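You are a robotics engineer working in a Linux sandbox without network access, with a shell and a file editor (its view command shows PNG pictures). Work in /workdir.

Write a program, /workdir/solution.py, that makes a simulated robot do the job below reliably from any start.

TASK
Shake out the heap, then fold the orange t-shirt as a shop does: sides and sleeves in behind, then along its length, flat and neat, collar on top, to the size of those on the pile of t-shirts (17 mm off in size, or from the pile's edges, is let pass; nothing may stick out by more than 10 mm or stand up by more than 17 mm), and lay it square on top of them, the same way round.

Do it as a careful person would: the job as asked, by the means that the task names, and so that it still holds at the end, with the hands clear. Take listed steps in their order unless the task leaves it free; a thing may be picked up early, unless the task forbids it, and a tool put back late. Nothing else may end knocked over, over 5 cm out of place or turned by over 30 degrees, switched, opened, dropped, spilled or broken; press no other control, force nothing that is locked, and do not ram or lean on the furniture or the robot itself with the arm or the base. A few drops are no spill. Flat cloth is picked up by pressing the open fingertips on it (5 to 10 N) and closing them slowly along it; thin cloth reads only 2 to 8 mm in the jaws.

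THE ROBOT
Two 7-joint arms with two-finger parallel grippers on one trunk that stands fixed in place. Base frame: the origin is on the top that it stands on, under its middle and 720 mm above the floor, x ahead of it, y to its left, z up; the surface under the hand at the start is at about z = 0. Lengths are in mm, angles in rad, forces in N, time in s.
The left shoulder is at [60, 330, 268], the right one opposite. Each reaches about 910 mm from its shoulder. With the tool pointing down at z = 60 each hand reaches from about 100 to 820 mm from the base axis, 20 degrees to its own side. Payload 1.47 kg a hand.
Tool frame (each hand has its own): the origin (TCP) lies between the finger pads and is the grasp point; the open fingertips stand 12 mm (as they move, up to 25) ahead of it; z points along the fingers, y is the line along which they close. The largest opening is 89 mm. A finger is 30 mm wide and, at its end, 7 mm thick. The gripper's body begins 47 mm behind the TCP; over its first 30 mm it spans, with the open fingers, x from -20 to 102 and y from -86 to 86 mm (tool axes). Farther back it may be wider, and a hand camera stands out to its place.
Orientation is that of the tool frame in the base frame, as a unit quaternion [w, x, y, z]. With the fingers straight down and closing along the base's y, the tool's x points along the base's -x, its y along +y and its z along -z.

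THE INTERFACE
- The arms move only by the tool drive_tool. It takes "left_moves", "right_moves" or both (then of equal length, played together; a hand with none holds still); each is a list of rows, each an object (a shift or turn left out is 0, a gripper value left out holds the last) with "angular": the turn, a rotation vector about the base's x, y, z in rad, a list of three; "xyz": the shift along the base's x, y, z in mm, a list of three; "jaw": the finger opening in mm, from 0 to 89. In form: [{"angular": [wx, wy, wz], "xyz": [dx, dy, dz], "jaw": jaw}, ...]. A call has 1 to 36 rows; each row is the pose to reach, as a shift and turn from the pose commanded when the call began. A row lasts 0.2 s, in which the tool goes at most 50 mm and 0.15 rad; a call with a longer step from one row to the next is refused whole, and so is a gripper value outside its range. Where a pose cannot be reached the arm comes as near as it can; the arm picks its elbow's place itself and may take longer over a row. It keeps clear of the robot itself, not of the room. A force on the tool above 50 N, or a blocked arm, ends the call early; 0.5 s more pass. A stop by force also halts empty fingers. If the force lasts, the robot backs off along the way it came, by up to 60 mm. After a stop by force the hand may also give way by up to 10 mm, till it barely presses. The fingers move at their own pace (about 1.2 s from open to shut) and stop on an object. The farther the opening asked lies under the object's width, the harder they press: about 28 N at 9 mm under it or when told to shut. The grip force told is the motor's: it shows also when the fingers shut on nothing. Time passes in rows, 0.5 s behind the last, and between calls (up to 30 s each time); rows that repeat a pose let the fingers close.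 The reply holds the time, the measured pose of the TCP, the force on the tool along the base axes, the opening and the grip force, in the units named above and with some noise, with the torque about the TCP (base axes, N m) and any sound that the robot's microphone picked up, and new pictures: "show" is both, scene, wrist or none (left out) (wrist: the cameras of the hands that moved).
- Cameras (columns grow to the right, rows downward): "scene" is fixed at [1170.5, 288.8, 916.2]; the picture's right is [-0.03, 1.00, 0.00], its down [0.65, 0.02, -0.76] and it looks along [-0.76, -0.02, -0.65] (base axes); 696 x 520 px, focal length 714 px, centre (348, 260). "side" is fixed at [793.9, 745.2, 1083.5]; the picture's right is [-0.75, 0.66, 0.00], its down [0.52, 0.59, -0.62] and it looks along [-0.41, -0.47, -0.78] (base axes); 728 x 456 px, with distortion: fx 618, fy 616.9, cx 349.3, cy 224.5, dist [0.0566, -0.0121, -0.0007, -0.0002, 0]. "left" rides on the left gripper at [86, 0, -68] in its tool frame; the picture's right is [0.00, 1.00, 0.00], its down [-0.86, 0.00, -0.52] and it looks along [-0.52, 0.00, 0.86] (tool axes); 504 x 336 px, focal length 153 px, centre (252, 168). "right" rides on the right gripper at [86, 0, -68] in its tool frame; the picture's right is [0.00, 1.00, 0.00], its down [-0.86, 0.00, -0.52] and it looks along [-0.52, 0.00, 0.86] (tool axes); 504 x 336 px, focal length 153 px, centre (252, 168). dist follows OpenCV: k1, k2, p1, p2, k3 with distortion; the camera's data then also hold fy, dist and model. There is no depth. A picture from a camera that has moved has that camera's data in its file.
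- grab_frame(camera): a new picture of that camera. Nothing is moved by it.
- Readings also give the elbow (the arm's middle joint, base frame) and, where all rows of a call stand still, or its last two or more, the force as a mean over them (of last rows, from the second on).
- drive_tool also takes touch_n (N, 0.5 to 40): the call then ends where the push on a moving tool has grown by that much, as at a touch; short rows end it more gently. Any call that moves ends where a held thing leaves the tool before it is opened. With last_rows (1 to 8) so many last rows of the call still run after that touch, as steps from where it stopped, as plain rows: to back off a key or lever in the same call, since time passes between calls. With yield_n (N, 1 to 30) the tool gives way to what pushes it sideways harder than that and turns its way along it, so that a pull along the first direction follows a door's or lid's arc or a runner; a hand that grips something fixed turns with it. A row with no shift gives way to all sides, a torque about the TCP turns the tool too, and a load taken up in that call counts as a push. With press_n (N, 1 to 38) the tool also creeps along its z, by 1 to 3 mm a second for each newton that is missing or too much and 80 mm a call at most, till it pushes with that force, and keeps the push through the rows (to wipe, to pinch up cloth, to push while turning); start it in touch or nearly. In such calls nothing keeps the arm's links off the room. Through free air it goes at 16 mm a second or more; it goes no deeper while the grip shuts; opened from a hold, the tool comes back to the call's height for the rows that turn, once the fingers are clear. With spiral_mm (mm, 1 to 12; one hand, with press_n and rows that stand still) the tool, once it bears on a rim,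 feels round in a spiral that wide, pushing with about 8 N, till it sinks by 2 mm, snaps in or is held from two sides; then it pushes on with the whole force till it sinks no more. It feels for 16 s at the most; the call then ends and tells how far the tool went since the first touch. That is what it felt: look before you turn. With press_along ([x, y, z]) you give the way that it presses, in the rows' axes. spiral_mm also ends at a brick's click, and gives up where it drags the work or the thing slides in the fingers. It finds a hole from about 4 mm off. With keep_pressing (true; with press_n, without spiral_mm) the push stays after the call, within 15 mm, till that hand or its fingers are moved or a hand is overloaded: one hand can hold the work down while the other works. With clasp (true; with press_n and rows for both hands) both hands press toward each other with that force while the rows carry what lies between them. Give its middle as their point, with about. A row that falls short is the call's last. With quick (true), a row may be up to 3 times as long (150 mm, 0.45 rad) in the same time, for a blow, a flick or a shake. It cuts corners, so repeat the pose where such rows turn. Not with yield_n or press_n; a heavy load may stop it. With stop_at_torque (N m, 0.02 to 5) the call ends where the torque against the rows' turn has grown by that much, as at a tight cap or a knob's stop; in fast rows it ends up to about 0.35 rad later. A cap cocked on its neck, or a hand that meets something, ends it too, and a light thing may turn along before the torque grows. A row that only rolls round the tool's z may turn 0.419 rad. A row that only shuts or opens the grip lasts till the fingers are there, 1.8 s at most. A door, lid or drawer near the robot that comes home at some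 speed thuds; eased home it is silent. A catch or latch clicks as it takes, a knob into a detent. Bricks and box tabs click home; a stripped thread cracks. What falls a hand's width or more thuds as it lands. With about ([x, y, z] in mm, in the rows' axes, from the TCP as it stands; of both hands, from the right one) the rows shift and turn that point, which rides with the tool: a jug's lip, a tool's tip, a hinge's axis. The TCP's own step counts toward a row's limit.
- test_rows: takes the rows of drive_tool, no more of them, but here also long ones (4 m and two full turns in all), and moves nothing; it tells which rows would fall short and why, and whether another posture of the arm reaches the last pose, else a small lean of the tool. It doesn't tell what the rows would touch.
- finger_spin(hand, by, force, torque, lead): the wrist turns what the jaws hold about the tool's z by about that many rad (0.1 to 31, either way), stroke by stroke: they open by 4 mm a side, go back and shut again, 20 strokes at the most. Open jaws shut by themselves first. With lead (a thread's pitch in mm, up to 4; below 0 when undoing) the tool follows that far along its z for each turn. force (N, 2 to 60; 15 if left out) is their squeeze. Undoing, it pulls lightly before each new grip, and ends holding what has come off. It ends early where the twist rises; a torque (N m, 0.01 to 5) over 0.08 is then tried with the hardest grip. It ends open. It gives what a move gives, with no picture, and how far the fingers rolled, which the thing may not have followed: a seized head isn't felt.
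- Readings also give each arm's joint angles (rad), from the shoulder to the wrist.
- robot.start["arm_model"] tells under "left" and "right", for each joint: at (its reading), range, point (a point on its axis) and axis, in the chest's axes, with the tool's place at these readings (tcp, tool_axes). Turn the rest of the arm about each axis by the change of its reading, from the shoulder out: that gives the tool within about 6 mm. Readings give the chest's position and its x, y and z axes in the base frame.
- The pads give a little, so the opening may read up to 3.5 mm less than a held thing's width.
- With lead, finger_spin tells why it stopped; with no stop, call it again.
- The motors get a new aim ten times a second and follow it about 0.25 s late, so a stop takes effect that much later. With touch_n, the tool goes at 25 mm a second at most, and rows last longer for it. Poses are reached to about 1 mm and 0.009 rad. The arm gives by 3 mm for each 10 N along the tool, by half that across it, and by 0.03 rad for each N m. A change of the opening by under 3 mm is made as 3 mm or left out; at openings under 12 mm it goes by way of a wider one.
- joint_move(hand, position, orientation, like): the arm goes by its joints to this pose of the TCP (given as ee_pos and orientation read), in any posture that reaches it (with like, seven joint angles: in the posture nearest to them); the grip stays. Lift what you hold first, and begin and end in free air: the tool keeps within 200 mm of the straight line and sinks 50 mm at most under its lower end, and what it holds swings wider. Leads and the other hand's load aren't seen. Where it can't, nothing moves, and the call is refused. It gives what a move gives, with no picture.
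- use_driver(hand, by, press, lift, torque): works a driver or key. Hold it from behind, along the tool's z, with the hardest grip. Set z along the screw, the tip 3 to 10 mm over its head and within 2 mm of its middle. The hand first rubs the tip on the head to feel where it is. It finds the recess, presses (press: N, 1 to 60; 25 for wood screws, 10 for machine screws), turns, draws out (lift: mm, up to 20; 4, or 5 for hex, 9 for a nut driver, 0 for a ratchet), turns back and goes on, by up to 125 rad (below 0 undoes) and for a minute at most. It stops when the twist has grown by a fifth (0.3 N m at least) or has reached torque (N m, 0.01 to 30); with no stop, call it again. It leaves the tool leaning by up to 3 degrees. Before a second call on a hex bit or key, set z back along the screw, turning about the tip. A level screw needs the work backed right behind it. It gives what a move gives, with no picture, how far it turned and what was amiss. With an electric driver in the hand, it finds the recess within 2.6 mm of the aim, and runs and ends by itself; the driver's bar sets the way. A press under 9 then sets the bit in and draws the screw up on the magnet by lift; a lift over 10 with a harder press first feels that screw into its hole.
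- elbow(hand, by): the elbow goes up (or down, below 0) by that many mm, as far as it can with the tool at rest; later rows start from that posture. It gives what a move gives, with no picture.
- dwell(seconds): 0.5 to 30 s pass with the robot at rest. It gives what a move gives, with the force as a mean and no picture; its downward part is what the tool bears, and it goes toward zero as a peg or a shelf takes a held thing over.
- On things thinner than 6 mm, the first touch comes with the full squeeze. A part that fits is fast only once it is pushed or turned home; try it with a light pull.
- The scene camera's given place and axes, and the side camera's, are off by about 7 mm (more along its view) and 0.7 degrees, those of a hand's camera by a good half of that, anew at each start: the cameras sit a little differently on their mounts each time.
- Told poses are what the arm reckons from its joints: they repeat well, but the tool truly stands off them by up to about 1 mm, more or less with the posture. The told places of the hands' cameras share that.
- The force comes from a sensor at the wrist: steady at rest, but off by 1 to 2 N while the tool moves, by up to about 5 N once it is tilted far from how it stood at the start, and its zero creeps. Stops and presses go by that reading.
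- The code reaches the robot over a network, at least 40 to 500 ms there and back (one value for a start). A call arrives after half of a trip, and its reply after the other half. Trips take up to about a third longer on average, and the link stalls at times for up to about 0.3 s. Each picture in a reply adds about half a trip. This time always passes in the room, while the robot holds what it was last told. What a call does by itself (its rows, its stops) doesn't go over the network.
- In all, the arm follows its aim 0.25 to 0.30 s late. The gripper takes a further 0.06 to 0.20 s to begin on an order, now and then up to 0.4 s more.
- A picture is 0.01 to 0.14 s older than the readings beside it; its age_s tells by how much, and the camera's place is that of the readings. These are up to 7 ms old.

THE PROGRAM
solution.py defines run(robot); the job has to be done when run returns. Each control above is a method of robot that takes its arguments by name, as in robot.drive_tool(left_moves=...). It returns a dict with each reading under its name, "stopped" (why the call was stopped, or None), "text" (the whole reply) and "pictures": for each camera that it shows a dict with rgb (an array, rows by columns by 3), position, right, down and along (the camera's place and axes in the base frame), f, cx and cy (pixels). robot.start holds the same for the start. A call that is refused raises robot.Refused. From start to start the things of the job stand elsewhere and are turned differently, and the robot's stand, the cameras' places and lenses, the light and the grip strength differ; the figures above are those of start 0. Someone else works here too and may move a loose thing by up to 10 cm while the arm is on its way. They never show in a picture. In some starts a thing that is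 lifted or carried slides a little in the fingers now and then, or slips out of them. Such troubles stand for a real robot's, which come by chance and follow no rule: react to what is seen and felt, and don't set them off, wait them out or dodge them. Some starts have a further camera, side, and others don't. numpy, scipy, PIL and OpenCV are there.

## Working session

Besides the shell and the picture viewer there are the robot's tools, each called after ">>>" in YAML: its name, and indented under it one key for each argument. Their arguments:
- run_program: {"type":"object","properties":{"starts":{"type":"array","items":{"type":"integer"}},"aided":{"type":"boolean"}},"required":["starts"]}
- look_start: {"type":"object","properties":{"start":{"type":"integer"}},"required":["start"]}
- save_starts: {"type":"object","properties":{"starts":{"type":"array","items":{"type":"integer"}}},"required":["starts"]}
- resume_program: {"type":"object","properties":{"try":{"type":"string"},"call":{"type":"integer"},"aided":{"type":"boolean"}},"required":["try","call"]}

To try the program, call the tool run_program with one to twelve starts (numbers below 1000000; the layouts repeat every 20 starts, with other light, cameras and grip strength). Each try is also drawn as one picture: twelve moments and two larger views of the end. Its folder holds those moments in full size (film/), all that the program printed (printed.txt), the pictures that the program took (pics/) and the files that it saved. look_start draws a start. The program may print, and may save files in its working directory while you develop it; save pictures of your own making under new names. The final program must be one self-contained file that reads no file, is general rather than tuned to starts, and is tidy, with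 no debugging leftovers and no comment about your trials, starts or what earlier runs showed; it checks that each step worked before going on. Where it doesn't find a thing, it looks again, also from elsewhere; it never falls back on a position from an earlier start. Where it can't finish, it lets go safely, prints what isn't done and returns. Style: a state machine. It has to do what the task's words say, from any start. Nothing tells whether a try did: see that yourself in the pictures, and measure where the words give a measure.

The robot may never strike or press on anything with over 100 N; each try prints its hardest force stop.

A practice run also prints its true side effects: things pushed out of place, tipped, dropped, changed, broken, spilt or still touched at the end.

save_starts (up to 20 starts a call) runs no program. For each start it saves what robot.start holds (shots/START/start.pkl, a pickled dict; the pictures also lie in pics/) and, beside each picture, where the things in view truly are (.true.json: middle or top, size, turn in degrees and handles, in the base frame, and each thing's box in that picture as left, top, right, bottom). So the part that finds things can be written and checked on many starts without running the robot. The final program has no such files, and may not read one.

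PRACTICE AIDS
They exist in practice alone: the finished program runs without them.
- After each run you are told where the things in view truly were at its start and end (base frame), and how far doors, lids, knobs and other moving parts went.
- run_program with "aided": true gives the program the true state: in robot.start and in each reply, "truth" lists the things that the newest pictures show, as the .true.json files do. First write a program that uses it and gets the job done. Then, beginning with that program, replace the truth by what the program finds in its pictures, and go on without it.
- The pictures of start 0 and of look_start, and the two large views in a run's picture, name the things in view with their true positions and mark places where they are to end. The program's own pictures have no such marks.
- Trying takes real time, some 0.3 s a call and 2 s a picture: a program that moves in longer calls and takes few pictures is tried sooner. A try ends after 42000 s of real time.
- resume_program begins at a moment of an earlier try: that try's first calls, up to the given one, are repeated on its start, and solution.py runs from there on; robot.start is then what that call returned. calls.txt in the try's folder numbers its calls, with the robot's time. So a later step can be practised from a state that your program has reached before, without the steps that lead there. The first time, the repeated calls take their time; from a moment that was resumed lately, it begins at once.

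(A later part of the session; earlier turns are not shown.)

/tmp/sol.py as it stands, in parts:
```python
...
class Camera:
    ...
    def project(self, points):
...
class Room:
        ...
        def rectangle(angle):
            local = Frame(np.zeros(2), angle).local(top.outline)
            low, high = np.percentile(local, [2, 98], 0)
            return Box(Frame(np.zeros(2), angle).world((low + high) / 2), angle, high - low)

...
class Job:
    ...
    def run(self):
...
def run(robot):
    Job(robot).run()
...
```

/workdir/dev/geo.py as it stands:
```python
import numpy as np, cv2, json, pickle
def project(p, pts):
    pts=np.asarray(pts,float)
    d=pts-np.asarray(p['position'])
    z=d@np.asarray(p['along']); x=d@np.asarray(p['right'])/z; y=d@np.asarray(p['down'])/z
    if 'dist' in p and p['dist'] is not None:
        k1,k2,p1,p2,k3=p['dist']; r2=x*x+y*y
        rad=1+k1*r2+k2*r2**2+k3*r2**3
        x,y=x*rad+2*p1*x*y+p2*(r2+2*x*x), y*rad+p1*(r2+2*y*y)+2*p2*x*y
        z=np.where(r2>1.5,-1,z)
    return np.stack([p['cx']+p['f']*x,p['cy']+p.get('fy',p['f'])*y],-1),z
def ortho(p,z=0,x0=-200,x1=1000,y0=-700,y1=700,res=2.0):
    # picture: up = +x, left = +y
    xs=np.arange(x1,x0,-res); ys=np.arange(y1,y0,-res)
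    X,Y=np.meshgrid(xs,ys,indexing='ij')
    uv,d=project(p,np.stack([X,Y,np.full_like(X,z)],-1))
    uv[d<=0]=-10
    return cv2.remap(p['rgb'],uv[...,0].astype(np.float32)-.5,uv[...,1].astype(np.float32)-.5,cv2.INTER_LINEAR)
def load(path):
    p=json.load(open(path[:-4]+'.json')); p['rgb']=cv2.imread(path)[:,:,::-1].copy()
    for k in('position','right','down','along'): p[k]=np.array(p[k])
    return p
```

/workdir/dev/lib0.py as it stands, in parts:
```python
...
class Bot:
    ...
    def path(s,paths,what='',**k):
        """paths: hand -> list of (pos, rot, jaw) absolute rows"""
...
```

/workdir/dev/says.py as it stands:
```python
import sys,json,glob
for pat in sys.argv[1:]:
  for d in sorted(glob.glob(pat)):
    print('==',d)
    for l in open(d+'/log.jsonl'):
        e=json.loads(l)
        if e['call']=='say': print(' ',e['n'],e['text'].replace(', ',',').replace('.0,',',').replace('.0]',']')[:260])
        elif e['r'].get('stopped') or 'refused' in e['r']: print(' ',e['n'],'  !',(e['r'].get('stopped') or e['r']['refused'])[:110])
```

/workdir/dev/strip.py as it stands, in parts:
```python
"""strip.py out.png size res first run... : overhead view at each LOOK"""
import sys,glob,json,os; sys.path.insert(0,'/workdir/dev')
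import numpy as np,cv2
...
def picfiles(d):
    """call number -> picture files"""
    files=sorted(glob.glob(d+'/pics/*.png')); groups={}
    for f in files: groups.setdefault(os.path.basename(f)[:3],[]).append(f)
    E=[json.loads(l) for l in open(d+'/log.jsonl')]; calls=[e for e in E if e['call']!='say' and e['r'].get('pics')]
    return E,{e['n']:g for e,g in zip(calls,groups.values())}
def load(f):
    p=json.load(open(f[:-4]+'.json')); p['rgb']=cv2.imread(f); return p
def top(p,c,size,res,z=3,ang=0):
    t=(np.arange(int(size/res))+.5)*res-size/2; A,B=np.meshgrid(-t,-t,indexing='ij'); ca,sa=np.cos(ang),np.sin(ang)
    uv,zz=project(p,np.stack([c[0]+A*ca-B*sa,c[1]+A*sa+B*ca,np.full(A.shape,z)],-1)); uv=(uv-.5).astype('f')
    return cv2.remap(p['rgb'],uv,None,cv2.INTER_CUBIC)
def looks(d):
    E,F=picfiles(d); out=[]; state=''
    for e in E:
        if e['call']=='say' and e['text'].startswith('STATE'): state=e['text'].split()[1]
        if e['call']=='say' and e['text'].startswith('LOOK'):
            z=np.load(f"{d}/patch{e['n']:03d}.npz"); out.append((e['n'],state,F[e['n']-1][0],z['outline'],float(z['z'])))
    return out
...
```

>>> run_program:
  starts: [62,67,87,49,51,55,48,25,33,26,30,39]
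  aided: true

```text
start 62: the program ran to its end; ended at 356 s after 172 calls; force stops 0; side effects: none; picture: runs/012_start62/film.png
truly, at the start (base frame, mm): orange t-shirt middle [658.0, 272.0, 32.0], its own corners (two of the hem, then the upper outer ends) [[683.0, 196.0, 1.0], [656.0, 264.0, 1.0], [741.0, 345.0, 1.0], [598.0, 199.0, 1.0]], the middle of its top edge [658.0, 359.0, 5.0], 21% lying open; apple middle [193.0, 554.0, 79.0], turned 58.0 degrees; apple middle [189.0, 653.0, 78.0], turned -37.0 degrees; folded yellow t-shirt middle [664.0, 16.0, 31.0], turned 2.0 degrees; apple middle [97.0, 554.0, 76.0], turned -161.0 degrees; folded grey t-shirt middle [670.0, 26.0, 10.0], turned -1.0 degrees; apple middle [97.0, 652.0, 78.0], turned 14.0 degrees; apple middle [192.0, 751.0, 76.0], turned -171.0 degrees; apple middle [2.0, 553.0, 79.0], turned 145.0 degrees
truly, at the end (base frame, mm): orange t-shirt middle [677.0, 6.0, 55.0], its own corners (two of the hem, then the upper outer ends) [[624.0, 69.0, 46.0], [779.0, 57.0, 15.0], [720.0, 53.0, 43.0], [649.0, 31.0, 60.0]], the middle of its top edge [669.0, 130.0, 42.0], 31% lying open

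start 67: the program ran to its end; ended at 262 s after 114 calls; force stops 0; side effects: none; picture: runs/012_start67/film.png
truly, at the start (base frame, mm): orange t-shirt middle [668.0, 273.0, 32.0], its own corners (two of the hem, then the upper outer ends) [[681.0, 195.0, 1.0], [666.0, 266.0, 1.0], [761.0, 333.0, 1.0], [598.0, 210.0, 1.0]], the middle of its top edge [682.0, 359.0, 5.0], 21% lying open; folded yellow t-shirt middle [612.0, 12.0, 31.0], turned 20.0 degrees; folded grey t-shirt middle [614.0, 25.0, 10.0], turned 18.0 degrees; apple middle [193.0, 554.0, 79.0], turned 58.0 degrees; apple middle [97.0, 554.0, 76.0], turned -161.0 degrees; apple middle [189.0, 653.0, 78.0], turned -37.0 degrees
truly, at the end (base frame, mm): orange t-shirt middle [309.0, -140.0, 8.0], its own corners (two of the hem, then the upper outer ends) [[137.0, -293.0, 24.0], [105.0, -205.0, 18.0], [385.0, -78.0, 24.0], [377.0, -143.0, 29.0]], the middle of its top edge [495.0, -69.0, 4.0], 57% lying open
fold_length: the hands have no room to take the shirt there
fold_length: the hands have no room to take the shirt there
fold_length: the hands have no room to take the shirt there
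fold_length: the hands have no room to take the shirt there
fold_length: the hands have no room to take the shirt there
fold_length: the hands have no room to take the shirt there

start 87: the program ran to its end; ended at 421 s after 244 calls; force stops 0; side effects: none; picture: runs/012_start87/film.png
truly, at the start (base frame, mm): orange t-shirt middle [668.0, 273.0, 32.0], its own corners (two of the hem, then the upper outer ends) [[681.0, 195.0, 1.0], [666.0, 266.0, 1.0], [761.0, 333.0, 1.0], [598.0, 210.0, 1.0]], the middle of its top edge [682.0, 359.0, 5.0], 21% lying open; folded yellow t-shirt middle [612.0, 12.0, 31.0], turned 20.0 degrees; apple middle [193.0, 554.0, 79.0], turned 58.0 degrees; folded grey t-shirt middle [614.0, 25.0, 10.0], turned 18.0 degrees; apple middle [189.0, 653.0, 78.0], turned -37.0 degrees; apple middle [97.0, 554.0, 76.0], turned -161.0 degrees; apple middle [192.0, 751.0, 76.0], turned -171.0 degrees; apple middle [98.0, 652.0, 78.0], turned 14.0 degrees; apple middle [98.0, 749.0, 77.0], turned 129.0 degrees; apple middle [2.0, 553.0, 79.0], turned 145.0 degrees
truly, at the end (base frame, mm): orange t-shirt middle [621.0, 7.0, 55.0], its own corners (two of the hem, then the upper outer ends) [[555.0, 56.0, 43.0], [638.0, 85.0, 45.0], [687.0, 108.0, 45.0], [627.0, 62.0, 61.0]], the middle of its top edge [548.0, 116.0, 41.0], 31% lying open; folded yellow t-shirt middle [612.0, 12.0, 31.0], turned 20.0 degrees; folded grey t-shirt middle [614.0, 25.0, 10.0], turned 17.0 degrees
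check: the left arm can't get there (it found no way there; nothing moved)
check: the left arm can't get there (it found no way there; nothing moved)
check: the left arm can't get there (it found no way there; nothing moved)
check: the left arm can't get there (it found no way there; nothing moved)
check: the left arm can't get there (it found no way there; nothing moved)
check: the left arm can't get there (it found no way there; nothing moved)

start 49: the program ran to its end; ended at 240 s after 78 calls; force stops 0; side effects: none; picture: runs/012_start49/film.png
truly, at the start (base frame, mm): orange t-shirt middle [485.0, 63.0, 32.0], its own corners (two of the hem, then the upper outer ends) [[427.0, 9.0, 1.0], [477.0, 62.0, 1.0], [587.0, 20.0, 1.0], [393.0, 86.0, 1.0]], the middle of its top edge [563.0, 101.0, 5.0], 21% lying open; folded yellow t-shirt middle [270.0, -174.0, 31.0], turned -50.0 degrees; folded grey t-shirt middle [286.0, -177.0, 10.0], turned -53.0 degrees; apple middle [387.0, 538.0, 79.0], turned 13.0 degrees
truly, at the end (base frame, mm): orange t-shirt middle [295.0, 96.0, 4.0], its own corners (two of the hem, then the upper outer ends) [[452.0, -128.0, 18.0], [549.0, 170.0, 17.0], [260.0, 327.0, 7.0], [125.0, -89.0, 7.0]], the middle of its top edge [109.0, 159.0, 2.0], 94% lying open
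spread: the hands have no room to take the shirt there
spread: the hands have no room to take the shirt there
spread: the hands have no room to take the shirt there
spread: the hands have no room to take the shirt there
spread: the hands have no room to take the shirt there
spread: the hands have no room to take the shirt there

start 51: the program ran to its end; ended at 371 s after 175 calls; force stops 0; side effects: none; picture: runs/012_start51/film.png
truly, at the start (base frame, mm): orange t-shirt middle [450.0, 73.0, 32.0], its own corners (two of the hem, then the upper outer ends) [[392.0, 19.0, 1.0], [443.0, 71.0, 1.0], [551.0, 27.0, 1.0], [359.0, 98.0, 1.0]], the middle of its top edge [530.0, 108.0, 5.0], 21% lying open; folded yellow t-shirt middle [269.0, -192.0, 31.0], turned -74.0 degrees; folded grey t-shirt middle [277.0, -194.0, 10.0], turned -76.0 degrees; apple middle [387.0, 538.0, 79.0], turned 13.0 degrees
truly, at the end (base frame, mm): orange t-shirt middle [252.0, -193.0, 57.0], its own corners (two of the hem, then the upper outer ends) [[309.0, -131.0, 45.0], [320.0, -219.0, 57.0], [294.0, -185.0, 54.0], [290.0, -192.0, 52.0]], the middle of its top edge [374.0, -145.0, 43.0], 30% lying open
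fold_sides: the arms have no clear way

start 55: the program ran to its end; ended at 258 s after 116 calls; force stops 0; side effects: none; picture: runs/012_start55/film.png
truly, at the start (base frame, mm): orange t-shirt middle [445.0, 65.0, 32.0], its own corners (two of the hem, then the upper outer ends) [[399.0, 1.0, 1.0], [438.0, 62.0, 1.0], [553.0, 42.0, 1.0], [351.0, 71.0, 1.0]], the middle of its top edge [515.0, 117.0, 5.0], 21% lying open; folded yellow t-shirt middle [302.0, -214.0, 31.0], turned -45.0 degrees; folded grey t-shirt middle [315.0, -213.0, 10.0], turned -47.0 degrees; apple middle [387.0, 538.0, 79.0], turned 13.0 degrees; apple middle [454.0, 611.0, 78.0], turned -82.0 degrees; apple middle [319.0, 606.0, 76.0], turned 154.0 degrees
truly, at the end (base frame, mm): orange t-shirt middle [290.0, 67.0, 7.0], its own corners (two of the hem, then the upper outer ends) [[510.0, 127.0, 24.0], [511.0, 51.0, 19.0], [200.0, -11.0, 22.0], [203.0, 89.0, 15.0]], the middle of its top edge [91.0, 64.0, 2.0], 55% lying open; folded yellow t-shirt middle [302.0, -214.0, 31.0], turned -45.0 degrees; folded grey t-shirt middle [315.0, -213.0, 10.0], turned -47.0 degrees
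fold_length: the hands have no room to take the shirt there
fold_length: the hands have no room to take the shirt there
fold_length: the hands have no room to take the shirt there
fold_length: the hands have no room to take the shirt there
fold_length: the hands have no room to take the shirt there
fold_length: the hands have no room to take the shirt there

start 48: the program ran to its end; ended at 238 s after 113 calls; force stops 0; side effects: none; picture: runs/012_start48/film.png
truly, at the start (base frame, mm): orange t-shirt middle [519.0, 0.0, 32.0], its own corners (two of the hem, then the upper outer ends) [[472.0, -64.0, 1.0], [512.0, -3.0, 1.0], [627.0, -25.0, 1.0], [425.0, 7.0, 1.0]], the middle of its top edge [590.0, 50.0, 5.0], 21% lying open; folded yellow t-shirt middle [276.0, -172.0, 31.0], turned -12.0 degrees; folded grey t-shirt middle [287.0, -167.0, 10.0], turned -15.0 degrees; apple middle [387.0, 538.0, 79.0], turned 13.0 degrees; apple middle [319.0, 606.0, 76.0], turned 154.0 degrees; apple middle [454.0, 611.0, 78.0], turned -82.0 degrees
truly, at the end (base frame, mm): orange t-shirt middle [269.0, 73.0, 9.0], its own corners (two of the hem, then the upper outer ends) [[496.0, 63.0, 30.0], [466.0, 11.0, 17.0], [170.0, 93.0, 7.0], [200.0, 56.0, 13.0]], the middle of its top edge [77.0, 143.0, 2.0], 51% lying open
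fold_length: the hands have no room to take the shirt there
fold_length: the hands have no room to take the shirt there
fold_length: the hands have no room to take the shirt there
fold_length: the hands have no room to take the shirt there
fold_length: the hands have no room to take the shirt there
fold_length: the hands have no room to take the shirt there

start 25: the program ran to its end; ended at 250 s after 115 calls; force stops 0; side effects: none; picture: runs/012_start25/film.png
truly, at the start (base frame, mm): orange t-shirt middle [548.0, -10.0, 32.0], its own corners (two of the hem, then the upper outer ends) [[510.0, -79.0, 1.0], [542.0, -13.0, 1.0], [658.0, -20.0, 1.0], [454.0, -15.0, 1.0]], the middle of its top edge [612.0, 49.0, 5.0], 20% lying open; folded yellow t-shirt middle [368.0, -212.0, 31.0], turned -37.0 degrees; folded grey t-shirt middle [378.0, -204.0, 10.0], turned -39.0 degrees; apple middle [458.0, 468.0, 79.0], turned 13.0 degrees
truly, at the end (base frame, mm): orange t-shirt middle [293.0, 24.0, 9.0], its own corners (two of the hem, then the upper outer ends) [[502.0, 81.0, 22.0], [495.0, 9.0, 16.0], [228.0, -42.0, 33.0], [208.0, 78.0, 19.0]], the middle of its top edge [98.0, 5.0, 2.0], 56% lying open; folded yellow t-shirt middle [368.0, -210.0, 31.0], turned -39.0 degrees; folded grey t-shirt middle [380.0, -203.0, 10.0], turned -42.0 degrees; apple middle [458.0, 468.0, 79.0], turned 13.0 degrees
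fold_length: the arms have no clear way
fold_length: the arms have no clear way
fold_length: the arms have no clear way
fold_length: the arms have no clear way
fold_length: the arms have no clear way
fold_length: the arms have no clear way

start 33: the program ran to its end; ended at 310 s after 129 calls; force stops 0; side effects: curd cloth was pushed out of place; picture: runs/012_start33/film.png
truly, at the start (base frame, mm): orange t-shirt middle [532.0, -255.0, 32.0], its own corners (two of the hem, then the upper outer ends) [[454.0, -270.0, 1.0], [525.0, -253.0, 1.0], [593.0, -347.0, 1.0], [468.0, -186.0, 1.0]], the middle of its top edge [618.0, -268.0, 5.0], 20% lying open; folded yellow t-shirt middle [268.0, -253.0, 31.0], turned -87.0 degrees; folded grey t-shirt middle [281.0, -259.0, 10.0], turned -89.0 degrees
truly, at the end (base frame, mm): orange t-shirt middle [266.0, 238.0, 10.0], its own corners (two of the hem, then the upper outer ends) [[239.0, 501.0, 31.0], [368.0, 254.0, 1.0], [182.0, 42.0, 30.0], [458.0, 256.0, 8.0]], the middle of its top edge [259.0, 89.0, 2.0], 48% lying open

start 26: the program ran to its end; ended at 520 s after 214 calls; force stops 1, the hardest at 78 N; side effects: none; picture: runs/012_start26/film.png
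truly, at the start (base frame, mm): orange t-shirt middle [412.0, 58.0, 32.0], its own corners (two of the hem, then the upper outer ends) [[366.0, -7.0, 1.0], [405.0, 54.0, 1.0], [520.0, 35.0, 1.0], [317.0, 62.0, 1.0]], the middle of its top edge [482.0, 109.0, 5.0], 21% lying open; folded yellow t-shirt middle [244.0, -190.0, 31.0], turned -53.0 degrees; folded grey t-shirt middle [261.0, -195.0, 10.0], turned -55.0 degrees; apple middle [316.0, 538.0, 79.0], turned 13.0 degrees
truly, at the end (base frame, mm): orange t-shirt middle [243.0, -199.0, 56.0], its own corners (two of the hem, then the upper outer ends) [[155.0, -54.0, 2.0], [329.0, -64.0, 27.0], [204.0, -267.0, 89.0], [178.0, -204.0, 43.0]], the middle of its top edge [340.0, -243.0, 51.0], 31% lying open
stack: the hands have no room to take the shirt there

start 30: the program ran to its end; ended at 261 s after 116 calls; force stops 0; side effects: none; picture: runs/012_start30/film.png
truly, at the start (base frame, mm): orange t-shirt middle [516.0, 28.0, 32.0], its own corners (two of the hem, then the upper outer ends) [[466.0, -34.0, 1.0], [508.0, 26.0, 1.0], [622.0, -1.0, 1.0], [421.0, 39.0, 1.0]], the middle of its top edge [588.0, 75.0, 5.0], 21% lying open; folded yellow t-shirt middle [287.0, -195.0, 31.0], turned -47.0 degrees; folded grey t-shirt middle [302.0, -196.0, 10.0], turned -50.0 degrees; apple middle [387.0, 538.0, 79.0], turned 13.0 degrees; apple middle [454.0, 611.0, 78.0], turned -82.0 degrees
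truly, at the end (base frame, mm): orange t-shirt middle [300.0, 24.0, 8.0], its own corners (two of the hem, then the upper outer ends) [[522.0, 17.0, 14.0], [506.0, -56.0, 13.0], [199.0, -20.0, 16.0], [220.0, 35.0, 13.0]], the middle of its top edge [109.0, 76.0, 2.0], 54% lying open; folded yellow t-shirt middle [287.0, -195.0, 31.0], turned -47.0 degrees; folded grey t-shirt middle [302.0, -196.0, 10.0], turned -50.0 degrees
fold_length: the hands have no room to take the shirt there
fold_length: the hands have no room to take the shirt there
fold_length: the hands have no room to take the shirt there
fold_length: the hands have no room to take the shirt there
fold_length: the hands have no room to take the shirt there
fold_length: the hands have no room to take the shirt there

start 39: the program ran to its end; ended at 359 s after 169 calls; force stops 0; side effects: none; picture: runs/012_start39/film.png
truly, at the start (base frame, mm): orange t-shirt middle [581.0, -48.0, 32.0], its own corners (two of the hem, then the upper outer ends) [[517.0, -95.0, 1.0], [573.0, -49.0, 1.0], [676.0, -103.0, 1.0], [492.0, -14.0, 1.0]], the middle of its top edge [663.0, -21.0, 5.0], 21% lying open; folded yellow t-shirt middle [318.0, -224.0, 31.0], turned -51.0 degrees; folded grey t-shirt middle [334.0, -228.0, 10.0], turned -53.0 degrees; apple middle [457.0, 468.0, 79.0], turned 13.0 degrees
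truly, at the end (base frame, mm): orange t-shirt middle [296.0, -223.0, 54.0], its own corners (two of the hem, then the upper outer ends) [[270.0, -124.0, 36.0], [387.0, -236.0, 52.0], [385.0, -232.0, 53.0], [305.0, -178.0, 52.0]], the middle of its top edge [375.0, -122.0, 42.0], 31% lying open; apple middle [457.0, 468.0, 79.0], turned 13.0 degrees
```

```bash
cd /workdir; python3 dev/says.py 'runs/012_start62' 'runs/012_start87' 'runs/012_start51' 'runs/012_start39' | grep -v -E "TEST None|stopped in row .* force on the tool changed|SCAN|STATE (survey|inspect)" | cut -c1-210
```

```text
== runs/012_start62
  20 square_up {'origin': [662.7,13.8],'angle': 93,'size': [216.4,178.1],'top': 0.0}
  20 square_up {'origin': [662.8,13.8],'angle': 93,'size': [216.4,178.1],'top': 0.0}
  24 LOOK area 32110 print 0
  24 STATE shake_out t 39.5 real 146
  24 PLAN 9/0 lr  from [[733,344],[602,195]] to [[422,126],[651,-190]] lean/pitch [[0,0.2,0,0],[-0,-0,0,0]]
  34 JAWS [3.6,5.1]
  45 LOOK area 89840 print 0
  45 STATE spread t 95.1 real 2793
  45 PLAN 3/15 lr l:joint 3@9.0 from [[291,-50],[466,-273]] to [[526,46],[244,46]] lean/pitch [[0,-0.01,-0.25,-0.05],[0,0,0.45,-0]]
  55 JAWS [3.2,3.2]
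  66 LOOK area 143408 print 0
  66 fit_body {'origin': [389.9,58.7],'angle': -89.1,'width': 324,'reach': 431.4}
  66 STATE fold_sides t 161.1 real 4138
  69 TRUE sides0 [[6,155,2],[-1,-165,2],[305,184,9],[300,-172,12],[421,-2,4]] top 34.0 open 0.93
  69 SIDE 1 [((0,1),[[30,162],[303,214]]),((0,1),[[30,162],[285,212]]),((0,1),[[30,162],[321,212]]),((0,1),[[55,164],[303,214]]),((0,1),[[55,164],[285,212]])]
  69 JOB 0
  69 PLAN 5/3 lr  from [[528,31],[591,-242]] to [[442,29],[387,-245]] lean/pitch [[0,-0.33,-0.45,0],[0,0,0.45,0]]
  79 JAWS [2.5,2.9]
  83 STATE fold_sides t 194.7 real 5060
  88 LOOK area 112822 print 0
  88 fit_strip {'origin': [389.2,61.2],'angle': -87.1,'width': 183,'reach': 432.0}
  91 TRUE sides1 [[13,42,23],[-6,-165,2],[300,5,21],[295,-181,12],[422,-16,2]] top 34.0 open 0.74
  91 SIDE -1 [((2,2),[[30,-164],[295,-218]]),((2,2),[[30,-164],[277,-216]]),((2,2),[[30,-164],[313,-216]]),((2,2),[[55,-164],[295,-218]]),((2,2),[[55,-164],[313,-216]])]
  91 JOB 0
  91 PLAN 17/1 lr  from [[251,24],[211,-243]] to [[341,29],[409,-233]] lean/pitch [[0,-0,0.7,0],[0,0,-0.7,0]]
  100 JAWS [3.2,3.2]
  104 STATE fold_sides t 228.5 real 5631
  109 LOOK area 80570 print 0
  109 fit_strip {'origin': [393.7,65.9],'angle': -87.7,'width': 192,'reach': 435.2}
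  112 TRUE sides2 [[19,50,23],[-1,-36,15],[300,30,19],[304,-22,15],[425,-15,2]] top 46.0 open 0.53
  112 STATE fold_length t 240.7 real 5680
  112 HALF variant 0 drag 0.0
  112 JOB 0
  112 PLAN 20/1 rl  from [[443,36],[326,47]] to [[458,-323],[341,-328]] lean/pitch [[0.1,-0.25,-0.45,-0.25],[-0.1,-0.25,0.45,-0.25]]
  122 JAWS [3.2,4.8]
  126 STATE stack t 267.4 real 6279
  131 square_up {'origin': [664.8,13.9],'angle': 92.6,'size': [217,178.2],'top': 0.0}
  131 square_up {'origin': [664.6,13.9],'angle': 92.7,'size': [217,177.9],'top': 0.0}
  134 LOOK area 41962 print 0
  134 square_up {'origin': [404.4,-262.6],'angle': -85.5,'size': [230,191.7],'top': 0.0}
  137 TRUE packet [[77,46,15],[93,-30,5],[-9,31,20],[-11,-20,13],[105,-15,2]] top 46.0 open 0.28
  137 STACK end -1 lean 0.45
  137 PLAN 10/4 lr  from [[330,-184],[465,-174]] to [[601,-74],[736,-66]] lean/pitch [[-0.25,-0.22,0.31,-0.44],[-0.26,0.21,0.38,0.27]]
  147 JAWS [7.2,6.8]
  158 STATE check t 333.5 real 7376
  167 LOOK area 98318 print 0
  170 TRUE stacked [[57,38,46],[38,-116,15],[18,15,60],[36,-57,43],[116,-10,42]] top 77.0 open 0.31
== runs/012_start87
  20 square_up {'origin': [611.9,11.5],'angle': 111.4,'size': [215.4,176.4],'top': 0.0}
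  20 square_up {'origin': [611.9,11.6],'angle': 111.4,'size': [215.4,176.5],'top': 0.0}
  24 LOOK area 31964 print 0
  24 STATE shake_out t 38.6 real 162
  24 PLAN 3/4 lr l:room 3@3.0 from [[751,334],[602,207]] to [[515,112],[133,31]] lean/pitch [[0,0.48,0,0],[-0,0,0,0]]
  34 JAWS [3.5,5.1]
  45 LOOK area 104634 print 1690
  45 STATE spread t 99.3 real 2612
  45 PLAN 6/17 lr  from [[507,-106],[238,-184]] to [[466,146],[192,88]] lean/pitch [[0,-0,0.45,0],[0,-0,0.45,0]]
  55 JAWS [3.1,2.7]
  66 LOOK area 141188 print 0
  66 fit_body {'origin': [331.9,145],'angle': -75.6,'width': 317,'reach': 448.4}
  66 STATE fold_sides t 165.6 real 3872
  69 TRUE sides0 [[16,147,10],[14,-149,15],[324,148,1],[323,-212,12],[443,-4,2]] top 31.0 open 0.91
  69 SIDE 1 [((2,3),[[30,158],[331,190]]),((2,3),[[30,158],[385,164]]),((2,3),[[55,156],[385,164]]),((2,3),[[120,154],[385,164]]),((0,1),[[30,158],[367,178]]),((0,1),[[30,158],[385,164]])]
  69 JOB 1
  69 PLAN 17/19 lr  from [[470,149],[570,-191]] to [[392,130],[468,-217]] lean/pitch [[0,0,-0.7,0],[0,-0,0.7,0]]
  78 JAWS [2.7,2.7]
  82 STATE fold_sides t 194.4 real 4484
  87 LOOK area 115654 print 0
  87 fit_strip {'origin': [341.5,146],'angle': -75.5,'width': 183,'reach': 445.4}
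  90 TRUE sides1 [[16,30,14],[12,-156,14],[369,71,16],[322,-222,12],[441,-15,2]] top 33.0 open 0.77
  90 SIDE -1 [((0,0),[[30,-166],[318,-232]]),((0,0),[[55,-166],[318,-232]]),((0,0),[[55,-166],[300,-228]]),((0,0),[[55,-166],[336,-228]]),((0,0),[[85,-166],[318,-232]])]
  90 JOB 1
  90 PLAN 14/6 lr  from [[217,57],[220,-214]] to [[310,81],[440,-158]] lean/pitch [[0,-0.12,0.45,0],[0,0,-0.45,0]]
  99 JAWS [2.3,3.1]
  103 STATE fold_sides t 228.9 real 5165
  108 LOOK area 82210 print 0
  108 fit_strip {'origin': [338.4,145.7],'angle': -74.2,'width': 193.4,'reach': 446.8}
  111 TRUE sides2 [[20,40,14],[7,-33,4],[375,81,11],[324,30,8],[440,-24,2]] top 38.0 open 0.55
  111 STATE fold_length t 237.3 real 5207
  111 HALF variant 2 drag 0.0
  111 JOB 0
  111 PLAN 11/1 lr  from [[415,131],[280,105]] to [[515,-223],[383,-260]] lean/pitch [[0.1,-0.21,-0.68,-0.33],[0.1,0.21,-0.71,0.19]]
  121 JAWS [2.7,2.7]
  125 STATE stack t 261.5 real 5793
  130 square_up {'origin': [611.9,10.9],'angle': 111.1,'size': [215,176.1],'top': 0.0}
  130 square_up {'origin': [612,10.9],'angle': 111.1,'size': [215,176],'top': 0.0}
  134 LOOK area 42417 print 0
  134 square_up {'origin': [429.1,-184.5],'angle': -74.1,'size': [233.4,197.5],'top': 0.0}
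  137 TRUE packet [[83,43,16],[77,-30,14],[53,86,6],[0,33,8],[110,-23,3]] top 45.0 open 0.28
  137 STACK end -1 lean 0.45
  137 PLAN 13/1 lr  from [[476,-91],[336,-116]] to [[706,-36],[579,-100]] lean/pitch [[0.25,-0.19,-0.38,-0.19],[0.25,0.19,-0.44,0.33]]
  148 JAWS [7.4,7.4]
  159 STATE check t 327.5 real 6997
  164 LOOK area 44543 print 0
  167 TRUE stacked [[63,37,43],[60,-51,45],[42,-32,61],[64,-105,45],[121,22,41]] top 83.0 open 0.31
  169   ! it found no way there; nothing moved
  170   ! it found no way there; nothing moved
  171   ! it found no way there; nothing moved
  171 SETBACK check the left arm can't get there (it found no way there; nothing moved)
  171 STATE check t 343.7 real 7072
  175 LOOK area 44426 print 0
  178 TRUE stacked [[63,37,43],[60,-51,45],[42,-32,61],[64,-105,45],[121,22,41]] top 83.0 open 0.31
  180   ! it found no way there; nothing moved
  181   ! it found no way there; nothing moved
  182   ! it found no way there; nothing moved
  182 SETBACK check the left arm can't get there (it found no way there; nothing moved)
  182 STATE check t 358.2 real 7120
  186 LOOK area 44579 print 0
  189 TRUE stacked [[63,37,43],[60,-51,45],[42,-32,61],[64,-105,45],[121,22,41]] top 83.0 open 0.31
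  191   ! it found no way there; nothing moved
  192   ! it found no way there; nothing moved
  193   ! it found no way there; nothing moved
  193 SETBACK check the left arm can't get there (it found no way there; nothing moved)
  193 STATE check t 374.6 real 7171
  197 LOOK area 44474 print 0
  200 TRUE stacked [[63,37,43],[60,-51,45],[42,-32,61],[64,-105,45],[121,22,41]] top 83.0 open 0.31
  202   ! it found no way there; nothing moved
  203   ! it found no way there; nothing moved
  204   ! it found no way there; nothing moved
  204 SETBACK check the left arm can't get there (it found no way there; nothing moved)
  204 STATE check t 391.1 real 7220
  208 LOOK area 44525 print 0
  211 TRUE stacked [[63,37,43],[60,-51,45],[42,-32,61],[64,-105,45],[121,22,41]] top 83.0 open 0.31
  213   ! it found no way there; nothing moved
  214   ! it found no way there; nothing moved
  215   ! it found no way there; nothing moved
  215 SETBACK check the left arm can't get there (it found no way there; nothing moved)
  215 STATE check t 406.0 real 7275
  219 LOOK area 44469 print 0
  222 TRUE stacked [[63,37,43],[60,-51,45],[42,-32,61],[64,-105,45],[121,22,41]] top 83.0 open 0.31
  224   ! it found no way there; nothing moved
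  225   ! it found no way there; nothing moved
  226   ! it found no way there; nothing moved
  226 SETBACK check the left arm can't get there (it found no way there; nothing moved)
== runs/012_start51
  20 square_up {'origin': [267.7,-190.1],'angle': 18.1,'size': [215,177.8],'top': 0.0}
  20 square_up {'origin': [267.7,-190.1],'angle': 18.1,'size': [215,178],'top': 0.0}
  23 LOOK area 31792 print 0
  23 STATE shake_out t 39.1 real 160
  23 PLAN 30/-3 lr  from [[358,95],[547,37]] to [[170,49],[460,-212]] lean/pitch [[0,-0,0,-0],[0,-0,0,-0]]
  33 JAWS [6.5,4.3]
  44 LOOK area 81565 print 680
  44 STATE spread t 86.0 real 2477
  44 PLAN 12/85 lr  from [[329,172],[536,-22]] to [[525,164],[438,-105]] lean/pitch [[0,0,0.45,-0],[0,0.01,-0.46,-0.07]]
  54 JAWS [3.2,3.2]
  65 LOOK area 144706 print 0
  65 fit_body {'origin': [497.5,34.1],'angle': 165.1,'width': 326,'reach': 429.4}
  65 STATE fold_sides t 153.0 real 3752
  68 TRUE sides0 [[12,160,1],[-5,-146,8],[328,191,3],[312,-227,1],[419,-6,2]] top 35.0 open 0.95
  68 SIDE 1 [((0,1),[[30,164],[310,216]]),((0,1),[[30,164],[292,214]]),((0,1),[[30,164],[328,212]]),((0,1),[[30,164],[346,204]]),((0,1),[[55,164],[310,216]])]
  68 JOB 0
  68 PLAN 6/1 rl  from [[433,-93],[147,-79]] to [[456,-6],[201,124]] lean/pitch [[0,0,0.45,0],[0,-0.21,0.45,0]]
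  78 JAWS [2.9,3.2]
  82 STATE fold_sides t 181.8 real 4395
  87 LOOK area 113301 print 0
  87 fit_strip {'origin': [503.2,33.8],'angle': 166.3,'width': 183,'reach': 434.4}
  90 TRUE sides1 [[16,38,18],[-3,-143,8],[321,0,22],[312,-233,1],[424,-12,2]] top 32.0 open 0.75
  90 SIDE -1 [((2,2),[[55,-160],[306,-242]]),((2,2),[[55,-160],[324,-236]]),((2,2),[[55,-160],[342,-222]]),((2,2),[[85,-160],[324,-236]]),((2,2),[[85,-160],[342,-222]]),((0,0),[[55,-160],[270,-216]])]
  90 JOB 5
  90 PLAN 12/43 rl  from [[482,179],[286,285]] to [[462,98],[240,94]] lean/pitch [[0,0,-0.45,0],[0,0,-0.45,0]]
  90 SETBACK fold_sides the arms have no clear way
  90 STATE fold_sides t 194.3 real 4464
  93 LOOK area 113267 print 0
  93 fit_strip {'origin': [501.7,34.2],'angle': 166.3,'width': 183,'reach': 432.4}
  96 TRUE sides1 [[14,38,18],[-5,-143,8],[320,0,22],[311,-233,1],[423,-12,2]] top 32.0 open 0.75
  96 SIDE -1 [((2,2),[[55,-160],[307,-242]]),((2,2),[[55,-160],[325,-232]]),((2,2),[[55,-160],[343,-220]]),((2,2),[[85,-160],[325,-232]]),((0,0),[[55,-160],[289,-234]]),((0,0),[[55,-160],[271,-216]])]
  96 JOB 1
  96 PLAN 3/18 lr r:room 3@9.0 from [[480,179],[236,314]] to [[461,99],[182,92]] lean/pitch [[0,0.28,0.7,-0],[0,-0.47,-0.63,0.17]]
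  107 JAWS [2.3,2.9]
  111 STATE fold_sides t 244.8 real 5203
  116 LOOK area 80593 print 0
  116 fit_strip {'origin': [506.3,38],'angle': 166.6,'width': 192.2,'reach': 433.8}
  119 TRUE sides2 [[18,43,18],[2,-38,16],[311,21,28],[320,16,19],[424,-12,2]] top 45.0 open 0.54
  119 STATE fold_length t 258.2 real 5266
  119 HALF variant 1 drag 200.0
  119 JOB 0
  119 PLAN 10/1 rl  from [[471,-24],[507,105]] to [[297,17],[328,148]] lean/pitch [[-0.1,0.21,0.51,0.16],[-0.1,-0.24,0.4,-0.28]]
  129 JAWS [2.9,3.2]
  133 STATE stack t 285.8 real 5823
  138 square_up {'origin': [267.8,-189.6],'angle': 17.9,'size': [214.4,177.9],'top': 0.0}
  138 square_up {'origin': [267.8,-189.6],'angle': 18,'size': [214.4,178],'top': 0.0}
  141 LOOK area 42608 print 0
  141 square_up {'origin': [378.4,75.6],'angle': 171.5,'size': [234.4,193.6],'top': 0.0}
  144 TRUE packet [[74,43,15],[79,-37,24],[1,19,24],[8,13,18],[106,-17,2]] top 41.0 open 0.29
  144 STACK end -1 lean 0.45
  144 PLAN 10/6 lr  from [[474,131],[450,-5]] to [[164,-151],[211,-281]] lean/pitch [[0.25,0.21,-0.13,0.55],[0.22,-0.28,-0.28,-0.65]]
  154 JAWS [7.2,6.8]
  165 STATE check t 357.7 real 7081
  170 LOOK area 42185 print 0
  173 TRUE stacked [[57,43,45],[41,-44,57],[26,-4,54],[20,-9,52],[115,10,43]] top 81.0 open 0.3
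== runs/012_start39
  20 square_up {'origin': [316.2,-222.5],'angle': 40.4,'size': [215,177.8],'top': 0.0}
  20 square_up {'origin': [316.2,-222.5],'angle': 40.4,'size': [215,177.9],'top': 0.0}
  23 LOOK area 31388 print 0
  23 STATE shake_out t 41.6 real 153
  23 PLAN 9/-9 lr  from [[494,-17],[674,-94]] to [[66,58],[404,-137]] lean/pitch [[0,-0,0,-0],[0,-0.01,0,-0]]
  33 JAWS [5.2,4]
  44 LOOK area 86661 print 0
  44 STATE spread t 95.4 real 3023
  44 PLAN 9/89 lr  from [[193,203],[433,59]] to [[546,126],[488,-148]] lean/pitch [[0,0,0.5,-0.09],[0,0.04,0.38,-0.03]]
  54 JAWS [2.9,3.2]
  65 LOOK area 135909 print 0
  65 fit_body {'origin': [537.6,-10.6],'angle': 170,'width': 322,'reach': 427.4}
  65 STATE fold_sides t 163.3 real 5148
  68 TRUE sides0 [[21,162,1],[16,-159,2],[318,156,1],[312,-165,6],[417,-1,2]] top 48.0 open 0.89
  68 SIDE 1 [((3,0),[[30,162],[327,190]]),((3,0),[[30,162],[309,184]]),((3,0),[[30,162],[345,186]]),((3,0),[[55,158],[327,190]]),((3,0),[[55,158],[345,186]])]
  68 JOB 0
  68 PLAN 6/1 rl  from [[483,-148],[187,-117]] to [[500,-49],[212,23]] lean/pitch [[0,-0.23,0.7,-0],[0,0.13,0.45,0]]
  78 JAWS [3.2,4]
  82 STATE fold_sides t 190.8 real 5658
  87 LOOK area 113134 print 0
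  87 fit_strip {'origin': [536.1,-22.3],'angle': 169.7,'width': 183,'reach': 428.4}
  90 TRUE sides1 [[22,39,25],[16,-169,2],[316,28,32],[314,-175,6],[419,-11,2]] top 32.0 open 0.75
  90 SIDE -1 [((1,1),[[30,-170],[287,-224]]),((1,1),[[30,-170],[269,-222]]),((1,1),[[30,-170],[305,-220]]),((1,1),[[30,-170],[323,-216]]),((1,1),[[55,-170],[287,-224]])]
  90 JOB 0
  90 PLAN 10/1 rl  from [[534,134],[291,232]] to [[513,18],[251,12]] lean/pitch [[0,-0.17,-0.45,0],[0,0,-0.45,0]]
  100 JAWS [2.9,2.9]
  104 STATE fold_sides t 231.8 real 6175
  109 LOOK area 79841 print 0
  109 fit_strip {'origin': [539.8,-32.8],'angle': 168.4,'width': 190.8,'reach': 432.8}
  112 TRUE sides2 [[30,48,26],[8,-32,25],[323,58,31],[312,-29,16],[422,-15,2]] top 31.0 open 0.54
  112 STATE fold_length t 244.2 real 6232
  112 HALF variant 1 drag 70.0
  112 JOB 0
  112 PLAN 11/6 rl  from [[499,-86],[541,29]] to [[206,-26],[231,93]] lean/pitch [[-0.09,0.47,0.31,-0.3],[-0.09,-0.06,0.28,-0.43]]
  122 JAWS [3.2,2]
  126 STATE stack t 274.8 real 6791
  132 square_up {'origin': [316.2,-223.6],'angle': 40.5,'size': [216,178.4],'top': 0.0}
  132 square_up {'origin': [316.2,-223.6],'angle': 40.5,'size': [216,178.8],'top': 0.0}
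  135 LOOK area 43702 print 0
  135 square_up {'origin': [283.2,17.1],'angle': 167.6,'size': [231.9,196],'top': 0.0}
  138 TRUE packet [[60,49,9],[64,-66,10],[41,59,15],[3,-24,14],[109,-11,2]] top 64.0 open 0.3
  138 STACK end -1 lean 0.45
  138 PLAN 4/7 lr  from [[382,67],[351,-69]] to [[206,-226],[297,-332]] lean/pitch [[0.24,0.38,-0.01,-0.07],[0.3,0.14,-0.28,-0.55]]
  148 JAWS [7.2,7.2]
  159 STATE check t 345.4 real 7688
  164 LOOK area 42638 print 0
  167 TRUE stacked [[30,106,36],[46,-55,52],[21,42,52],[47,-51,53],[111,39,42]] top 76.0 open 0.31
```

```bash
cd /workdir; python3 dev/strip.py view/a.png 560 2.4 1:9 runs/012_start62 runs/012_start87 runs/012_start51 runs/012_start39 runs/012_start26
```

```text
(no output)
```

View /workdir/view/a.png

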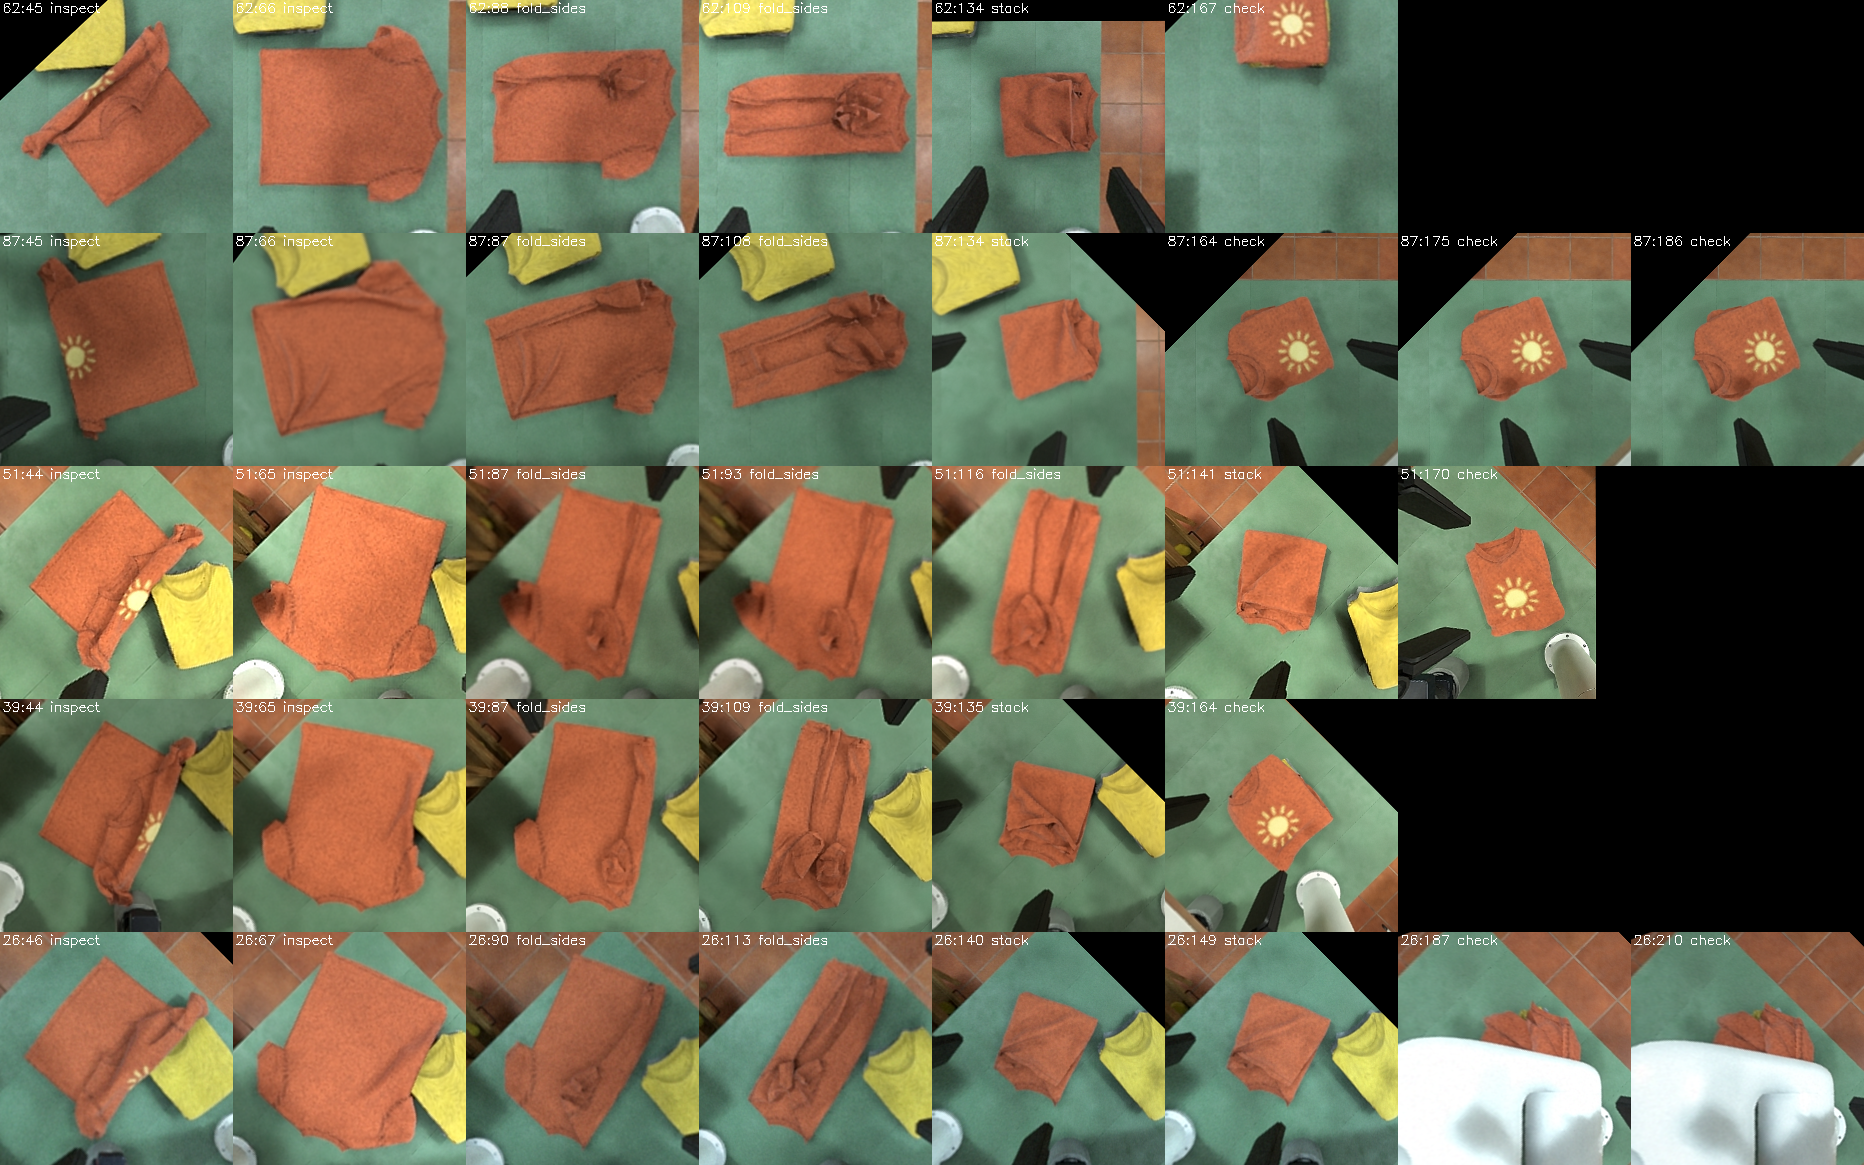

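```bash
cd /workdir; cat > dev/ends.py <<'EOF'
"""ends.py out run... : the last overhead look and the last scene/side views, cut round the pile"""
import sys; sys.path.insert(0,'/workdir/dev')
from strip import *
import re
def pile_of(E):
    for e in E:
        if e['call']=='say' and e['text'].startswith('square_up'): d=eval(e['text'][10:]); 
        if e['call']=='say' and e['text'].startswith('STATE inspect'): return np.array(d['origin']),np.radians(d['angle'])
rows=[]
for d in sys.argv[2:]:
    E,F=picfiles(d); c,a=pile_of(E); row=[]
    L=[l for l in looks(d) if l[1]=='check'][:1]
    st=[l for l in looks(d) if l[1]=='stack'][-1:]
    for n,state,f,o,z in st:
        cc=(o.min(0)+o.max(0))/2; row.append(top(load(f),cc,330,.8,12,0))
    for n,state,f,o,z in L:
        im=top(load(f),c,330,.8,52,a); k=lambda v:int(round((165-v)/.8))
        cv2.rectangle(im,(k(94.5),k(114.5)),(k(-94.5),k(-114.5)),(255,255,0),1); cv2.putText(im,d.split('start')[-1],(2,14),0,.5,(255,255,255),1); row.append(im)
    sc=[f for n,g in F.items() for f in g if f.endswith('scene.png') and n>L[0][0]][:1]
    for f in sc:
        p=load(f); uv,zz=project(p,np.array([c[0],c[1],50.])); r=int(p['f']*170/zz); u,v=map(int,uv)
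        im=cv2.getRectSubPix(p['rgb'],(2*r,2*r),(u,v)); row.append(cv2.resize(im,(412,412),interpolation=cv2.INTER_CUBIC))
    rows.append(np.hstack(row+[row[0]*0]*(3-len(row))))
rows+= [rows[0]*0]*(len(rows)%2)
cv2.imwrite(sys.argv[1],np.vstack(rows) if len(rows)<=4 else np.vstack([np.hstack(rows[i:i+2]) for i in range(0,len(rows),2)]))
EOF
python3 dev/ends.py view/a.png runs/012_start62 runs/012_start87 runs/012_start51 runs/012_start39; python3 - <<'EOF'
import json
for s in (62,87,51,39):
    T=None
    for l in open(f'/workdir/runs/012_start{s}/log.jsonl'):
        e=json.loads(l)
        for t in (e.get('r') or {}).get('truth') or []:
            if t['name'].startswith('orange'): T=t
            if t['name'].startswith('folded yellow'): Y=t
    print(s,{k:v for k,v in T.items() if k!='box'}); print('   ',{k:v for k,v in Y.items() if k!='box'})
EOF
```

```text
62 {'name': 'orange t-shirt', 'centre': [677.0, 6.0, 55.0], 'corners': [[581.0, 120.0, 40.0], [579.0, -92.0, 55.0], [752.0, -94.0, 60.0], [795.0, 104.0, 35.0]], 'top_z': 77.0, 'own_corners': [[624.0, 69.0, 46.0], [779.0, 57.0, 15.0], [720.0, 53.0, 43.0], [649.0, 31.0, 60.0]], 'lies_open': 0.31, 'neck': [669.0, 130.0, 42.0]}
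    {'name': 'folded yellow t-shirt', 'centre': [667.0, 13.0, 31.0], 'size': [189.0, 229.0, 21.0], 'yaw': 0.0, 'tilt': 0, 'foot_top_z': [21.0, 42.0]}
87 {'name': 'orange t-shirt', 'centre': [621.0, 7.0, 55.0], 'corners': [[491.0, 64.0, 43.0], [566.0, -115.0, 60.0], [740.0, -46.0, 53.0], [651.0, 135.0, 55.0]], 'top_z': 83.0, 'own_corners': [[555.0, 56.0, 43.0], [638.0, 85.0, 45.0], [687.0, 108.0, 45.0], [627.0, 62.0, 61.0]], 'lies_open': 0.31, 'neck': [548.0, 116.0, 41.0]}
    {'name': 'folded yellow t-shirt', 'centre': [612.0, 12.0, 31.0], 'size': [189.0, 229.0, 21.0], 'yaw': 20.0, 'tilt': 0, 'foot_top_z': [21.0, 42.0]}
51 {'name': 'orange t-shirt', 'centre': [252.0, -193.0, 57.0], 'corners': [[137.0, -142.0, 51.0], [181.0, -304.0, 53.0], [393.0, -242.0, 48.0], [333.0, -65.0, 47.0]], 'top_z': 81.0, 'own_corners': [[309.0, -131.0, 45.0], [320.0, -219.0, 57.0], [294.0, -185.0, 54.0], [290.0, -192.0, 52.0]], 'lies_open': 0.3, 'neck': [374.0, -145.0, 43.0]}
    {'name': 'folded yellow t-shirt', 'centre': [269.0, -192.0, 31.0], 'size': [189.0, 229.0, 21.0], 'yaw': -74.0, 'tilt': 0, 'foot_top_z': [21.0, 42.0]}
39 {'name': 'orange t-shirt', 'centre': [296.0, -223.0, 54.0], 'corners': [[306.0, -77.0, 16.0], [163.0, -243.0, 57.0], [287.0, -355.0, 59.0], [444.0, -204.0, 53.0]], 'top_z': 76.0, 'own_corners': [[270.0, -124.0, 36.0], [387.0, -236.0, 52.0], [385.0, -232.0, 53.0], [305.0, -178.0, 52.0]], 'lies_open': 0.31, 'neck': [375.0, -122.0, 42.0]}
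    {'name': 'folded yellow t-shirt', 'centre': [315.0, -224.0, 31.0], 'size': [189.0, 229.0, 21.0], 'yaw': -50.0, 'tilt': 0, 'foot_top_z': [21.0, 42.0]}
```

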